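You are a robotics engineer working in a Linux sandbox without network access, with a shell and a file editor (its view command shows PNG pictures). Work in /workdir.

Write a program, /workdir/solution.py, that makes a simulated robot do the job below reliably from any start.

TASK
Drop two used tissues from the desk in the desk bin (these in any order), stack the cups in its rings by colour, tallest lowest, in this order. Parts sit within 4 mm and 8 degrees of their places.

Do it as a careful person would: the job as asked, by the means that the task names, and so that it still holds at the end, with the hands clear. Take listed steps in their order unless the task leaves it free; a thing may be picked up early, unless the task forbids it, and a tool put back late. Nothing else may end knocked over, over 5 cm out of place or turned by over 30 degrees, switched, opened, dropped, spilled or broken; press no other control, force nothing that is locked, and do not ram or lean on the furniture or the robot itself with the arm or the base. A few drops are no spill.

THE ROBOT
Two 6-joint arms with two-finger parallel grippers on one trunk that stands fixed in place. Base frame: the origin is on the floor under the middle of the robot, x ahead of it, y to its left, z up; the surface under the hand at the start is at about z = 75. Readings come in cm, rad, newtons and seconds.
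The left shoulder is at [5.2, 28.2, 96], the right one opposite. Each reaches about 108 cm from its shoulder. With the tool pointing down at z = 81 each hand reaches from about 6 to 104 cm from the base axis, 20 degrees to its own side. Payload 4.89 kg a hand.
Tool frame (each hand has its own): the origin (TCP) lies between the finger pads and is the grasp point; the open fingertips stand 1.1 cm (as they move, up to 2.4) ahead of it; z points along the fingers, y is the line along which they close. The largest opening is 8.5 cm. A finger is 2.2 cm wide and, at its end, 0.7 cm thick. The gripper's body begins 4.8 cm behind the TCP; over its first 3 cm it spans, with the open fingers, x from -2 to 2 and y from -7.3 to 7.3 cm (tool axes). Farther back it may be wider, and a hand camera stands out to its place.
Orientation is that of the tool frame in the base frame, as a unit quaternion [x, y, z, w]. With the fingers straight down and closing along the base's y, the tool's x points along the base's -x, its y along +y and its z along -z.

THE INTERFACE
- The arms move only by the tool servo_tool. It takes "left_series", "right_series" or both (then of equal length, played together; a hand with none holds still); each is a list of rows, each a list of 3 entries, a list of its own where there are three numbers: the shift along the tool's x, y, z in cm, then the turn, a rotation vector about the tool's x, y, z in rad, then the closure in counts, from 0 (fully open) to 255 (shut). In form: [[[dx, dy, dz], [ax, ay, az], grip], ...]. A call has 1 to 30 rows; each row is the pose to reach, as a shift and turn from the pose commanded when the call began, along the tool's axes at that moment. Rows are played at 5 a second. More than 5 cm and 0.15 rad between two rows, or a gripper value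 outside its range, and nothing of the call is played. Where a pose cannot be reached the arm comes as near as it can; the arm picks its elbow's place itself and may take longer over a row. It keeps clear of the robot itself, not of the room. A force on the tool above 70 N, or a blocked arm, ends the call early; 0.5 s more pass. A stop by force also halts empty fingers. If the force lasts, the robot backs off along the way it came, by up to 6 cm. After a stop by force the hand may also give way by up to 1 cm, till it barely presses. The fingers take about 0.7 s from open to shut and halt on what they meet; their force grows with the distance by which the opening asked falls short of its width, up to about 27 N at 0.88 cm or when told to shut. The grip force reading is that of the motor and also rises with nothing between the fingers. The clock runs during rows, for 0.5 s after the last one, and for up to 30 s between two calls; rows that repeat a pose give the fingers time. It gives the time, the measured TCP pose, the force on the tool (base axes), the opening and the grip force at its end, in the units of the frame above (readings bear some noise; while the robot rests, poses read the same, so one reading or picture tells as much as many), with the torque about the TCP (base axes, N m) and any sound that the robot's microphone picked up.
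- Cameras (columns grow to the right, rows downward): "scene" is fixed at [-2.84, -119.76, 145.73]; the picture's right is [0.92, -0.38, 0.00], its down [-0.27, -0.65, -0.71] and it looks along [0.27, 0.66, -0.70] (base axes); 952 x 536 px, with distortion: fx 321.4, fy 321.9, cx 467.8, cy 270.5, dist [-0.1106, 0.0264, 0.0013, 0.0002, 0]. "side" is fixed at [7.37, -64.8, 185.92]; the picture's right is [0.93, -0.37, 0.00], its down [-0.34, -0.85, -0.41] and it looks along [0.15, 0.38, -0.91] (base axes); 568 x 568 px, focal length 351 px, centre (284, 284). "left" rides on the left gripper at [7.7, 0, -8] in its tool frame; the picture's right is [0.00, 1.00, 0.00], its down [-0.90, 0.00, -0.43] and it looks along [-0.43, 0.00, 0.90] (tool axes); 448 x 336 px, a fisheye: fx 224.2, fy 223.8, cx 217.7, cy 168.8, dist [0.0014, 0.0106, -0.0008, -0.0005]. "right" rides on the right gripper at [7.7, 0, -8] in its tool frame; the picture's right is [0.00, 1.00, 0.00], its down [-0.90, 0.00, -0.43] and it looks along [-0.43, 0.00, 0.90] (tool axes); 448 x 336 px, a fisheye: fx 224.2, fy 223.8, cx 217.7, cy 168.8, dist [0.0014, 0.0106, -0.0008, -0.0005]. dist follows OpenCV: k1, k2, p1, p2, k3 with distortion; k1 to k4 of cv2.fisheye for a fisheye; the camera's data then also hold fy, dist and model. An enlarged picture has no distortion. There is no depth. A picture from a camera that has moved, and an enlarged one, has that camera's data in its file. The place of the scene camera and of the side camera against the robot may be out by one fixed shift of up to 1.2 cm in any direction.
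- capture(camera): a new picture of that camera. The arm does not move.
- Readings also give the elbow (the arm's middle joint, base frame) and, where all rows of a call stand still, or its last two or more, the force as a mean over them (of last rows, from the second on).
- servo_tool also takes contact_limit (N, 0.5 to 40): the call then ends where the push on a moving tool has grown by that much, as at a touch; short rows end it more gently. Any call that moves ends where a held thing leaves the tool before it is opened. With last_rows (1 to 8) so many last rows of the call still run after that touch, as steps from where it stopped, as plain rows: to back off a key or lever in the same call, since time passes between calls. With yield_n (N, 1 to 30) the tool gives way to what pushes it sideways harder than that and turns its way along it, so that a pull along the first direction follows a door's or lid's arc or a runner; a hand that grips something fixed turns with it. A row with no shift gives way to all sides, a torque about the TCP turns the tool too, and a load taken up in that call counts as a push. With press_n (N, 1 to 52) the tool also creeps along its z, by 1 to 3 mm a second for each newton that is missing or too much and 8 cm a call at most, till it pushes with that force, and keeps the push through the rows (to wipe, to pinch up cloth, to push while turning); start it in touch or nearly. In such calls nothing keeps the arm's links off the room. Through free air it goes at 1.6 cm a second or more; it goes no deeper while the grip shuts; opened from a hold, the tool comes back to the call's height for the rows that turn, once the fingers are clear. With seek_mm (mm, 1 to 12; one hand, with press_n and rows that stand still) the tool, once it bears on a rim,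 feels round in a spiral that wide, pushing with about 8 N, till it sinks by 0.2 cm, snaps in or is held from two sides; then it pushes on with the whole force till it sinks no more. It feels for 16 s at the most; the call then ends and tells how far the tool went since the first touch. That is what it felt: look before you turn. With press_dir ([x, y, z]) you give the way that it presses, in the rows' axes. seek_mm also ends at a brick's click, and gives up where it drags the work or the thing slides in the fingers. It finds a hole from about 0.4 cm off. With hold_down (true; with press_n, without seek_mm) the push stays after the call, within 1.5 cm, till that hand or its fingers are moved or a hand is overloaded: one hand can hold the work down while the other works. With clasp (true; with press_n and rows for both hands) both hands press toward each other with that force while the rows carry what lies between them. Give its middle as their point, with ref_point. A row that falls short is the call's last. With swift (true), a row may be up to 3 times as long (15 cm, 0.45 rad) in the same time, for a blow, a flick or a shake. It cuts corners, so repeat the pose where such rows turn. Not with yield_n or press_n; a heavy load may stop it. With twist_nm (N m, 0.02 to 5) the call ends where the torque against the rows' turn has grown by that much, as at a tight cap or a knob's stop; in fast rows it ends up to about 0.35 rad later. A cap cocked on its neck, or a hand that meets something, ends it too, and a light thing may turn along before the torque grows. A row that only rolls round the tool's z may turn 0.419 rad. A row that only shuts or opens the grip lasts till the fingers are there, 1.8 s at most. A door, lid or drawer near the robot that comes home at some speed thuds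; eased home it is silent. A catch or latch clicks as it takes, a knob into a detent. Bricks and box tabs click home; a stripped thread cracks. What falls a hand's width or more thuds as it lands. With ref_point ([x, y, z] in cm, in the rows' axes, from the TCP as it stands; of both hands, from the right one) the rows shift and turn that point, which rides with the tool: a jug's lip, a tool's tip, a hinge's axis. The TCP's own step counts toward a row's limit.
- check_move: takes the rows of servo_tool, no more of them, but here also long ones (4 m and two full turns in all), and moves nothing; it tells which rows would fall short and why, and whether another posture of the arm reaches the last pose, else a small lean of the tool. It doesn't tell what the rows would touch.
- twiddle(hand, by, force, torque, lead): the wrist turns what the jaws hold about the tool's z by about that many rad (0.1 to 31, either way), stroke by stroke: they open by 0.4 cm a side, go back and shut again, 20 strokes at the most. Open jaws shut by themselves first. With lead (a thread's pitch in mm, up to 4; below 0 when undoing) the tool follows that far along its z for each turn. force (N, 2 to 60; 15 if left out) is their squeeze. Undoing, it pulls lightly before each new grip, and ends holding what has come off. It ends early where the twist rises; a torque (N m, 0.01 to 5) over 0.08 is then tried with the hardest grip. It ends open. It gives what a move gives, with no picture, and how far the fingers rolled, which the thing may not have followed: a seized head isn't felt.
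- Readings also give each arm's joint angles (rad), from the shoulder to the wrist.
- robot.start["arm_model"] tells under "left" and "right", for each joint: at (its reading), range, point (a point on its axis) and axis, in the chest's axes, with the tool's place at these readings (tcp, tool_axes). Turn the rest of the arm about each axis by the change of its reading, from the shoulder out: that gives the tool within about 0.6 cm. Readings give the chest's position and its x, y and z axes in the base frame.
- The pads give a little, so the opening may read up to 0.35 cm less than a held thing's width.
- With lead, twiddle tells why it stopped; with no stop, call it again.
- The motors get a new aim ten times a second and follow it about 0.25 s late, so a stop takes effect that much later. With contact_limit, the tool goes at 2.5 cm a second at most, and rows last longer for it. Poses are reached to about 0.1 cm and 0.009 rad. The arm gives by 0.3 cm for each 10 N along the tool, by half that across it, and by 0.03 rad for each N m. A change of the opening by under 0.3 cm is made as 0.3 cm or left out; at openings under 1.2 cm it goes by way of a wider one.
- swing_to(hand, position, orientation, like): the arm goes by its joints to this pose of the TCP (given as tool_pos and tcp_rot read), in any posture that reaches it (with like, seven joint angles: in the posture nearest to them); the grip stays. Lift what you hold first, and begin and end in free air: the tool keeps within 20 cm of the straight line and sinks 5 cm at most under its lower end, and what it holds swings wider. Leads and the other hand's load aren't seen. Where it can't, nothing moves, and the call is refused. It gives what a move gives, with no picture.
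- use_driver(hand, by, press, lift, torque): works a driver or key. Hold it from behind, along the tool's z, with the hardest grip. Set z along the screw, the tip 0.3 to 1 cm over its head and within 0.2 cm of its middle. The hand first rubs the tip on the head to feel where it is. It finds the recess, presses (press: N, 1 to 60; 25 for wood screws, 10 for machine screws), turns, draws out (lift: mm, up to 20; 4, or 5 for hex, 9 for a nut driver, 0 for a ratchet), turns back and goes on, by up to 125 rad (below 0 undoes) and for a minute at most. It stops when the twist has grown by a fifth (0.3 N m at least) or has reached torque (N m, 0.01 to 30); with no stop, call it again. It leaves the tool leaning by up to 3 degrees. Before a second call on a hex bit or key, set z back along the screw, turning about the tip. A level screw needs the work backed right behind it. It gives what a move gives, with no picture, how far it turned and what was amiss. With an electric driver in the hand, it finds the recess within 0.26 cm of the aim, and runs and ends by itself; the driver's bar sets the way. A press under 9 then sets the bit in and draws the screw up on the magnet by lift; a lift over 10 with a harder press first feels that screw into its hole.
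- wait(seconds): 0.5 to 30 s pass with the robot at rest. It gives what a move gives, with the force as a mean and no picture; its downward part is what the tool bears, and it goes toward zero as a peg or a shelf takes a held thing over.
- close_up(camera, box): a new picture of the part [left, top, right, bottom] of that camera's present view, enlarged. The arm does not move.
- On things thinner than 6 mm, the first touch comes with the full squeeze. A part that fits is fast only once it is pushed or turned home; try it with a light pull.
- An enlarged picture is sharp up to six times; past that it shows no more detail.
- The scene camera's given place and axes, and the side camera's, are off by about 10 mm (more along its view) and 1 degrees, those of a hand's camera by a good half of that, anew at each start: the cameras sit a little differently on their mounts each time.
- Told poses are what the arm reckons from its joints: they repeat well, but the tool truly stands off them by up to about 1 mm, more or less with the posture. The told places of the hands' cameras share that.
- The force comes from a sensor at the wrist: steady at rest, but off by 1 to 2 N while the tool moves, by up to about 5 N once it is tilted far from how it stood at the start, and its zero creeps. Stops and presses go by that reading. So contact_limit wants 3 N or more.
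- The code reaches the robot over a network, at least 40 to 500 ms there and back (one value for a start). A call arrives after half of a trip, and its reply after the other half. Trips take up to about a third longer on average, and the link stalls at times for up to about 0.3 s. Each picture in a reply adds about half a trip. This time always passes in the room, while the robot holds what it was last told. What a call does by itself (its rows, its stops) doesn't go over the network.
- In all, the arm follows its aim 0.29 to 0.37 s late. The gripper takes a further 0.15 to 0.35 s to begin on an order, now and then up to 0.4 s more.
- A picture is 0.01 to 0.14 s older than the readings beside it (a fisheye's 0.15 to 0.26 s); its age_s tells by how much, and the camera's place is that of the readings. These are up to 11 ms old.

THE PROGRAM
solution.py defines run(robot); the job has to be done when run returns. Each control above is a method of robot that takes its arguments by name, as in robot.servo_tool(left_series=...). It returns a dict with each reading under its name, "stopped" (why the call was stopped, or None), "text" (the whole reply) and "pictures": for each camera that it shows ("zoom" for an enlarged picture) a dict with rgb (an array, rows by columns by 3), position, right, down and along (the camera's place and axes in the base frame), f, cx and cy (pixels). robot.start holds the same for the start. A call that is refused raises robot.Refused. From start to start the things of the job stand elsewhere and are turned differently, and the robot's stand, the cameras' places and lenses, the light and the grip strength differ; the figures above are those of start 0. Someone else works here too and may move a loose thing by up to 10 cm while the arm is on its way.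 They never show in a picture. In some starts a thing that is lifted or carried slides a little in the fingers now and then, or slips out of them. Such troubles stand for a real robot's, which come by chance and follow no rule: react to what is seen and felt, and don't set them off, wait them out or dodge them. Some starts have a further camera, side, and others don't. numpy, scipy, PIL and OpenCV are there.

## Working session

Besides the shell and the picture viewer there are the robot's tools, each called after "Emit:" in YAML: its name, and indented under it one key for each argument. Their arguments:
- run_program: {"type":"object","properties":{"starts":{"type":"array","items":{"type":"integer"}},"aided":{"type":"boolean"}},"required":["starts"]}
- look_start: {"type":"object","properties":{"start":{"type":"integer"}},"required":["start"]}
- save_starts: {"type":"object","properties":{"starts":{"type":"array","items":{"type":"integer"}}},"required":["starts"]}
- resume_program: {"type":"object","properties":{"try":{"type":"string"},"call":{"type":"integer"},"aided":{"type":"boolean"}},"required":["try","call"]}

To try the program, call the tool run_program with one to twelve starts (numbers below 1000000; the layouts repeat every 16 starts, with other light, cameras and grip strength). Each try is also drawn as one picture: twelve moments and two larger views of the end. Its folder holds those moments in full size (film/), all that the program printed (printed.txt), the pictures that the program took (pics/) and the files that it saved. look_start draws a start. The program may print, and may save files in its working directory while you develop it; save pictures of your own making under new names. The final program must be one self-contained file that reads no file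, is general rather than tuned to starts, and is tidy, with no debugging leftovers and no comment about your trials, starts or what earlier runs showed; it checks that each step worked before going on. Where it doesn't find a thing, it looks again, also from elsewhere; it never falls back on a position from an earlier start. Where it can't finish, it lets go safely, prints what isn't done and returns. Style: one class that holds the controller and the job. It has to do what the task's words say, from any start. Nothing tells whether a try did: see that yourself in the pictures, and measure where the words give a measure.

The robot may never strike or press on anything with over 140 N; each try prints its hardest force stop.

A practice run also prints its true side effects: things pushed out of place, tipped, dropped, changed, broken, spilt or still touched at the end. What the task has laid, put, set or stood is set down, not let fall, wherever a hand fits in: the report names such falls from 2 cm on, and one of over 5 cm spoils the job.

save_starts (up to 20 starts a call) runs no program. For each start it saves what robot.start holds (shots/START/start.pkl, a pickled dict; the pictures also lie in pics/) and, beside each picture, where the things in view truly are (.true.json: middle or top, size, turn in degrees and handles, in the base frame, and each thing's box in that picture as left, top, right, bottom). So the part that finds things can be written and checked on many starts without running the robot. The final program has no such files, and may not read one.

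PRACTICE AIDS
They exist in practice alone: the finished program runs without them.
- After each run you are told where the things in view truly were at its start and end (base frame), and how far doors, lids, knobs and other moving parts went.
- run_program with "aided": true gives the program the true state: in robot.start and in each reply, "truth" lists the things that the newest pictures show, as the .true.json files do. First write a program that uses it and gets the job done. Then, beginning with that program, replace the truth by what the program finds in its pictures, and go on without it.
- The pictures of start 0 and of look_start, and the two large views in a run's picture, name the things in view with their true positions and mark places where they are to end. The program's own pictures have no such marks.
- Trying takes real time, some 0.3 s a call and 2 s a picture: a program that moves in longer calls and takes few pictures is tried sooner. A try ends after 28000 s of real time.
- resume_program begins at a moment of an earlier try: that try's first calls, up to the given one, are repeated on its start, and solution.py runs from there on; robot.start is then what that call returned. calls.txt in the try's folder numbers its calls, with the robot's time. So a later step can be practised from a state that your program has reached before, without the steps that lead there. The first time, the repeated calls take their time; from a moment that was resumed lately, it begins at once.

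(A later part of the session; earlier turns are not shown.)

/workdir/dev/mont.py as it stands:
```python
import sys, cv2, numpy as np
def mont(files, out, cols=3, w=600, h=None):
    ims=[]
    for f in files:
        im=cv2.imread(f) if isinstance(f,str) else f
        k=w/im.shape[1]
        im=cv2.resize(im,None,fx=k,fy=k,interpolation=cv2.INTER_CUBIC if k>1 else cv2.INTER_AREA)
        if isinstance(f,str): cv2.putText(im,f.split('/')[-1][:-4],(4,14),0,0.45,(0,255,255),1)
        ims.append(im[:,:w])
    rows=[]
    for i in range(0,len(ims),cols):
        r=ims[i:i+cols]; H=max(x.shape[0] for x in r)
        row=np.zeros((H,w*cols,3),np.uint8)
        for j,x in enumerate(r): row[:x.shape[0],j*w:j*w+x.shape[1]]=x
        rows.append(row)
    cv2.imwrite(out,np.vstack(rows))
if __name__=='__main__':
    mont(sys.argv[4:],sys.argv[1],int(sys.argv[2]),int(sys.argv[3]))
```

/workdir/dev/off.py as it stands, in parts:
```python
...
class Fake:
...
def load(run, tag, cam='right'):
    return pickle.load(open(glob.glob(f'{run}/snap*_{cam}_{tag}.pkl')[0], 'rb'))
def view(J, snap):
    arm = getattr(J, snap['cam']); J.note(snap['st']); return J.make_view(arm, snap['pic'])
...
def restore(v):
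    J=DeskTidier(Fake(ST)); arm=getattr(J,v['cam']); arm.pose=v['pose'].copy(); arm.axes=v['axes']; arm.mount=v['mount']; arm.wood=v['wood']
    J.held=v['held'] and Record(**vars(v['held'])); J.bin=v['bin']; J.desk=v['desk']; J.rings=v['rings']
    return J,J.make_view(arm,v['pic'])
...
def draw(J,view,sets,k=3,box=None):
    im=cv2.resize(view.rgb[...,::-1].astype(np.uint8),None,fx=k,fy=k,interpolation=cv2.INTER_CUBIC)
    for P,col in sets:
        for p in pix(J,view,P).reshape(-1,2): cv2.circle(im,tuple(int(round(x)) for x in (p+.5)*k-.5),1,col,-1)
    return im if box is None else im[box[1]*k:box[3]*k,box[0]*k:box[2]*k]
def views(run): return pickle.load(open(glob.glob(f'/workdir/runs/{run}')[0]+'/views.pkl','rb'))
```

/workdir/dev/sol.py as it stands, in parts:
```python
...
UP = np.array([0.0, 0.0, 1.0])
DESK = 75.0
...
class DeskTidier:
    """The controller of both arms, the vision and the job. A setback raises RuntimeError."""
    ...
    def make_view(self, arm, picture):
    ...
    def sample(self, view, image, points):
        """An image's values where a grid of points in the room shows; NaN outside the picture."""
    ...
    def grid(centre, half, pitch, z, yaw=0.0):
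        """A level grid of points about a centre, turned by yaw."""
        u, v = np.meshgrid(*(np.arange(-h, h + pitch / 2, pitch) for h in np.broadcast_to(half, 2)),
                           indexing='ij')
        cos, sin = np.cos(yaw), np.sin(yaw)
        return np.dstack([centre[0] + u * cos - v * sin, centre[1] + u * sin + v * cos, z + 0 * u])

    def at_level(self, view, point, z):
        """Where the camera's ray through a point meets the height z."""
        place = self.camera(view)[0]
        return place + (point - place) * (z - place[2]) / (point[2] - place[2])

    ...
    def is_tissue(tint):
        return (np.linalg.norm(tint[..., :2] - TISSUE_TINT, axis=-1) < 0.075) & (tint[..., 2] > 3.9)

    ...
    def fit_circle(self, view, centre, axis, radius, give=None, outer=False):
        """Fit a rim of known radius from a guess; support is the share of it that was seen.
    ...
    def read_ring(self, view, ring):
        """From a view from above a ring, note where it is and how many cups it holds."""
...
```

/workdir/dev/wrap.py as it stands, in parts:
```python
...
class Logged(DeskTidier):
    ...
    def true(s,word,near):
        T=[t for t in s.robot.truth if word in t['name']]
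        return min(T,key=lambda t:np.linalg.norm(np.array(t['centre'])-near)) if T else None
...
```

```bash
cd /workdir/dev && ls ../shots | tr '\n' ' '; cat > o12.py <<'E'
from off import *
import os
def cands(self, view):
        pitch = 0.25
        points = self.grid(view.arm.pose, (32, 45), pitch, DESK + 1.5)
        tint = np.nan_to_num(self.sample(view, view.tint, points))
        mask = cv2.morphologyEx(self.is_tissue(tint).astype(np.uint8), cv2.MORPH_CLOSE, np.ones((3, 3)))
        room = cv2.distanceTransform(np.pad(mask, 1), cv2.DIST_L2, 5)[1:-1, 1:-1] * pitch
        inner=(room>0.7).astype(np.float32)
        fine,coarse=(cv2.GaussianBlur(tint[...,2]*inner,(0,0),s)/(cv2.GaussianBlur(inner,(0,0),s)+1e-6) for s in (1,4))
        creases=abs(fine-coarse); out=[]
        while room.max() > 2.0:
            peak = np.unravel_index(room.argmax(), room.shape)
            point, radius = points[peak], room[peak]
            distance = np.linalg.norm(points - point, axis=2)
            room[distance < radius + 4.5] = 0
            out.append((point,radius,np.median(creases[distance < radius - 0.7])))
        return out
T=[];F=[]
def ev(J,w,truth,tag):
    for p,r,c in cands(J,w):
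        d=min([np.linalg.norm((p-t['centre'])[:2]) for t in truth if 'used tissue' in t['name'] or 'desk bin' in t['name']]+[99])
        dt=min([np.linalg.norm((p-t['centre'])[:2]) for t in truth if 'used tissue' in t['name'] and t['centre'][2]<76.5]+[99])
        if dt<5: T.append((round(c,3),round(r,1),tag))
        elif d>16: F.append((round(c,3),round(r,1),p[:2].round().tolist(),tag))
for s in sorted(os.listdir('/workdir/shots'),key=int):
    st=pickle.load(open(f'/workdir/shots/{s}/start.pkl','rb')); J=DeskTidier(Fake(st)); w=J.make_view(J.left,st['pictures']['left'])
    tr=json.load(open(glob.glob(f'/workdir/shots/{s}/pics/*left.true.json')[0])); tr=tr if isinstance(tr,list) else tr['things']
    ev(J,w,tr,s)
for run in ('011_start20','012_start18','012_start19','012_start20','012_start23'):
    for v in views(run):
        if v['cam']=='left' and v['pose'][2]>95 and v['by'][0] in('survey_tissues','pick_tissue','find_bin'): J,w=restore(v); ev(J,w,v['truth'],f"{run[-2:]}_{v['n']}")
print(len(T),[(float(a),float(b),c) for a,b,c in sorted(T)[:10]]); print(sorted(float(t[1]) for t in T)[:10]); print(len(F),[(float(a),float(b),c,d) for a,b,c,d in sorted(F)[::-1][:25]])
E
python3 o12.py
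```

```text
0 1 10 11 12 13 14 15 2 3 4 5 6 7 8 9 84 [(0.03200000151991844, 4.0, '19_5'), (0.032999999821186066, 6.800000190734863, '23_5'), (0.03400000184774399, 5.5, '18_65'), (0.03400000184774399, 5.599999904632568, '18_5'), (0.03500000014901161, 5.699999809265137, '18_52'), (0.035999998450279236, 5.5, '18_39'), (0.035999998450279236, 5.599999904632568, '18_33'), (0.035999998450279236, 6.0, '20_5'), (0.03700000047683716, 6.0, '20_5'), (0.04399999976158142, 6.599999904632568, '12')]
[3.799999952316284, 4.0, 4.099999904632568, 4.5, 4.800000190734863, 5.199999809265137, 5.5, 5.5, 5.5, 5.599999904632568]
329 [(0.3540000021457672, 2.200000047683716, [82.0, 39.0], '18_59'), (0.15399999916553497, 2.4000000953674316, [27.0, 25.0], '20_33'), (0.1509999930858612, 2.299999952316284, [27.0, 25.0], '20_33'), (0.12600000202655792, 2.4000000953674316, [27.0, 24.0], '18_72'), (0.12300000339746475, 2.4000000953674316, [66.0, 14.0], '20_3'), (0.11999999731779099, 2.4000000953674316, [66.0, 14.0], '20_3'), (0.11400000005960464, 2.5, [66.0, 10.0], '13'), (0.10899999737739563, 3.0999999046325684, [30.0, -9.0], '11'), (0.09799999743700027, 2.0999999046325684, [66.0, 14.0], '20_7'), (0.08699999749660492, 2.0999999046325684, [66.0, 14.0], '20_7'), (0.08399999886751175, 2.200000047683716, [78.0, 47.0], '9'), (0.0689999982714653, 3.799999952316284, [20.0, 5.0], '23_49'), (0.06199999898672104, 3.799999952316284, [20.0, 5.0], '23_28'), (0.05900000035762787, 5.199999809265137, [81.0, 51.0], '13'), (0.052000001072883606, 2.5, [67.0, 3.0], '15'), (0.052000001072883606, 2.200000047683716, [74.0, 33.0], '15'), (0.05000000074505806, 2.5999999046325684, [27.0, -0.0], '2'), (0.04800000041723251, 5.599999904632568, [76.0, 47.0], '3'), (0.04800000041723251, 2.0, [27.0, 9.0], '18_12'), (0.04500000178813934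, 3.799999952316284, [20.0, 3.0], '23_7'), (0.04100000113248825, 5.5, [81.0, 46.0], '7'), (0.04100000113248825, 5.5, [75.0, 52.0], '6'), (0.04100000113248825, 4.599999904632568, [87.0, 49.0], '18_93'), (0.04100000113248825, 3.799999952316284, [20.0, 3.0], '23_3'), (0.03999999910593033, 5.199999809265137, [81.0, 51.0], '12')]
```

```bash
cd /workdir/dev && cat >> o12.py <<'E'
print('---'); print([(round(float(a),3),round(float(b),1),c,d) for a,b,c,d in sorted(F)[::-1] if b>2.6 and 24<c[0]<74][:22])
E
python3 o12.py | sed -n '/---/,$p'
```

```text
---
[(0.109, 3.1, [30.0, -9.0], '11'), (0.036, 3.8, [26.0, 4.0], '20_12'), (0.036, 3.8, [26.0, 4.0], '20_12'), (0.035, 3.8, [26.0, -8.0], '2'), (0.028, 2.7, [71.0, 34.0], '6'), (0.026, 2.8, [26.0, 2.0], '18_12'), (0.023, 3.5, [26.0, 17.0], '20_33'), (0.023, 3.5, [26.0, 17.0], '20_33'), (0.019, 3.7, [26.0, 15.0], '18_72'), (0.013, 3.2, [61.0, 25.0], '23_33'), (0.012, 3.2, [67.0, 20.0], '18_3'), (0.012, 3.2, [67.0, 20.0], '18_101'), (0.011, 3.2, [67.0, 20.0], '18_54'), (0.011, 3.2, [67.0, 20.0], '18_41'), (0.01, 3.3, [67.0, 20.0], '18_67'), (0.01, 3.2, [67.0, 21.0], '18_7'), (0.01, 3.2, [67.0, 21.0], '18_63'), (0.01, 3.2, [67.0, 21.0], '18_37'), (0.01, 3.2, [67.0, 21.0], '18_110'), (0.01, 3.0, [67.0, 22.0], '20_7'), (0.01, 3.0, [67.0, 22.0], '20_7'), (0.01, 3.0, [67.0, 22.0], '20_3')]
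```

```bash
cd /workdir/dev && cat > o13.py <<'E'
from off import *
for run in ('011_start20','012_start18','012_start19','012_start20','012_start23'):
    V=views(run); print(run)
    for i,v in enumerate(V):
        if v['held'] is None or v['by']!=['carry']: continue
        J,w=restore(v); kind=J.held.kind; ring=J.rings[kind.colour=='brown']
        d=np.linalg.norm(ring.centre-v['pose'][:2])
        if d>9: continue
        if d>2:
            try: ref=J.read_ring(w,ring); rim=ring.rim
            except RuntimeError: ref=None
            continue
        if ref is None: continue
        z=rim.centre[2] if rim else ring.top
        out=[]
        for off in ((0,0),(.3,0),(-.3,0),(0,.3)):
            r=J.fit_circle(w,np.r_[ref+off,z],UP,kind.radius if rim else ring.radius,outer=rim is None)
            out.append('none' if r is None else f"{(np.r_[J.at_level(w,r.centre,z)[:2]-ref,r.centre[2]-z]@v['axes'])} {r.support:.2f}")
        print('  ',v['n'],kind.name[:3],ring.level,*out[:3])
E
python3 o13.py
```

```text
011_start20
   94 tal 0 [-0.03 -0.02 -0.68] 0.61 [-0.03 -0.02 -0.67] 0.62 [-0.03 -0.02 -0.67] 0.61
   126 sho 1 [ 0.11 -0.1   0.54] 0.51 [ 0.1  -0.1   0.52] 0.51 [ 0.12 -0.12  0.63] 0.51
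   176 cof 0 [ 0.02  0.01 -0.69] 0.78 [ 0.02  0.01 -0.69] 0.79 [ 0.02  0.01 -0.69] 0.79
   184 cof 0 [-0.08  0.01 -0.7 ] 0.82 [-0.08  0.01 -0.7 ] 0.82 [-0.08  0.01 -0.7 ] 0.82
   215 cof 1 [0.05 0.01 0.04] 0.74 [0.05 0.01 0.05] 0.74 [0.05 0.01 0.05] 0.74
   223 cof 1 [-0.21  0.17  0.03] 0.94 [-0.21  0.17  0.03] 0.94 [-0.21  0.17  0.03] 0.94
   231 cof 1 [-0.22  0.19  0.02] 0.82 [-0.22  0.19  0.02] 0.82 [-0.22  0.19  0.02] 0.82
   283 cof 1 [ 0.02  0.01 -0.04] 0.74 [ 0.01  0.01 -0.04] 0.74 [ 0.01  0.01 -0.04] 0.74
   291 cof 1 [-0.1   0.16  0.03] 1.00 [-0.1   0.16  0.03] 1.00 [-0.1   0.16  0.03] 1.00
012_start18
   159 tal 0 [ 0.01 -0.   -0.27] 0.61 [ 0.01 -0.   -0.27] 0.61 [ 0.01 -0.   -0.27] 0.61
   191 sho 1 [ 0.09 -0.05  0.5 ] 0.46 [ 0.09 -0.05  0.5 ] 0.47 [ 0.08 -0.06  0.53] 0.50
   221 cof 0 [ 0.01  0.02 -0.37] 0.74 [ 0.01  0.02 -0.38] 0.74 [ 0.01  0.02 -0.38] 0.74
   229 cof 0 [-0.02  0.   -0.48] 0.82 [-0.02  0.   -0.48] 0.82 [-0.02  0.   -0.48] 0.82
   264 cof 1 [ 0.02  0.01 -0.  ] 0.82 [ 0.02  0.01 -0.  ] 0.82 [ 0.02  0.01 -0.  ] 0.82
   296 cof 2 [0.03 0.01 0.03] 0.68 [0.03 0.01 0.03] 0.67 [0.03 0.01 0.03] 0.67
   303 cof 2 [-0.3  -0.11  0.11] 0.85 [-0.3  -0.11  0.11] 0.85 [-0.3  -0.11  0.11] 0.85
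012_start19
   95 tal 0 [-0.07  0.05 -0.2 ] 0.54 [-0.07  0.05 -0.21] 0.54 [-0.07  0.05 -0.2 ] 0.54
   127 sho 1 [ 0.12 -0.07  0.49] 0.53 [ 0.12 -0.06  0.44] 0.53 [ 0.12 -0.07  0.45] 0.53
   158 cof 0 [-0.12 -0.04 -0.64] 0.94 [-0.12 -0.04 -0.64] 0.94 [-0.12 -0.04 -0.64] 0.94
   191 cof 1 [ 0.04 -0.02 -0.01] 0.85 [ 0.04 -0.02 -0.01] 0.85 [ 0.04 -0.02 -0.01] 0.85
   223 cof 2 [ 0.07 -0.03  0.07] 0.65 [ 0.07 -0.03  0.07] 0.65 [ 0.07 -0.03  0.07] 0.65
012_start20
   94 tal 0 [-0.02 -0.04 -0.49] 0.62 [-0.02 -0.04 -0.5 ] 0.64 [-0.02 -0.04 -0.49] 0.62
   126 sho 1 [ 0.05 -0.08  0.31] 0.53 [ 0.05 -0.09  0.33] 0.54 [ 0.08 -0.1   0.49] 0.53
   156 cof 0 [ 0.04 -0.01 -0.71] 0.75 [ 0.03 -0.01 -0.73] 0.75 [ 0.03 -0.01 -0.73] 0.75
   237 cof 1 [ 0.04 -0.01 -0.02] 0.79 [ 0.04 -0.01 -0.02] 0.79 [ 0.04 -0.01 -0.02] 0.79
012_start23
   94 tal 0 [ 0.04 -0.01 -0.57] 0.61 [ 0.04 -0.01 -0.58] 0.61 [ 0.04 -0.01 -0.58] 0.61
   126 sho 1 [-0.   -0.01 -0.1 ] 0.53 [-0.03  0.   -0.23] 0.51 [-0.01 -0.   -0.15] 0.53
   157 cof 0 [ 0.05  0.02 -0.66] 0.86 [ 0.05  0.02 -0.67] 0.85 [ 0.05  0.02 -0.66] 0.85
   189 cof 1 [ 0.01  0.   -0.03] 0.78 [ 0.01  0.   -0.03] 0.78 [ 0.01  0.   -0.03] 0.78
   221 cof 2 [ 0.05 -0.01 -0.09] 0.72 [ 0.05 -0.01 -0.09] 0.72 [ 0.05 -0.01 -0.09] 0.72
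```

```bash
cd /workdir/dev && cat > o9.py <<'E'
from off import *
V=views('012_start20'); fs=[]
for v in V:
    if v['n']>246 and v['n']<265 and v['by']==['scan_cups']:
        J,w=restore(v); f=f'/workdir/v/s{v["n"]}.png'; cv2.imwrite(f,draw(J,w,[],2)); fs.append(f); print(v['n'],v['pose'][:3],[ (t['centre'],t['tilt']) for t in v['truth'] if 'cup' in t['name'] and t['tilt']>20],file=sys.stderr)
print(' '.join(fs[:4]))
E
F=$(python3 o9.py); cd ..; python3 dev/mont.py v/m.png 2 640 $F; ls runs/008_start19/pics | tail -30 | tr '\n' ' '
```

```text
208_right.json 208_right.png 215_right.json 215_right.png 218_right.json 218_right.png 221_right.json 221_right.png 228_right.json 228_right.png 230_right.json 230_right.png 232_right.json 232_right.png 237_right.json 237_right.png 240_right.json 240_right.png 246_right.json 246_right.png 249_right.json 249_right.png 251_right.json 251_right.png 255_right.json 255_right.png 258_right.json 258_right.png 265_right.json 265_right.png 248 [ 37.94 -25.87 116.12] [([69.4, -16.0, 77.6], 83)]
250 [ 38.06 -24.04 115.97] [([69.4, -16.0, 77.6], 83)]
252 [ 54.02 -23.99 115.97] [([69.4, -16.0, 77.6], 83)]
254 [ 37.89 -43.93 115.92] [([69.4, -16.0, 77.6], 83)]
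256 [ 37.85  -2.03 115.94] [([69.4, -16.0, 77.6], 83)]
258 [ 54.18 -43.98 115.91] [([69.4, -16.0, 77.6], 83)]
260 [ 53.94  -1.97 116.03] [([69.4, -16.0, 77.6], 83)]
262 [ 38.01  21.98 116.1 ] [([69.4, -16.0, 77.6], 83)]
264 [ 53.94  21.85 115.91] [([69.4, -16.0, 77.6], 83)]
```

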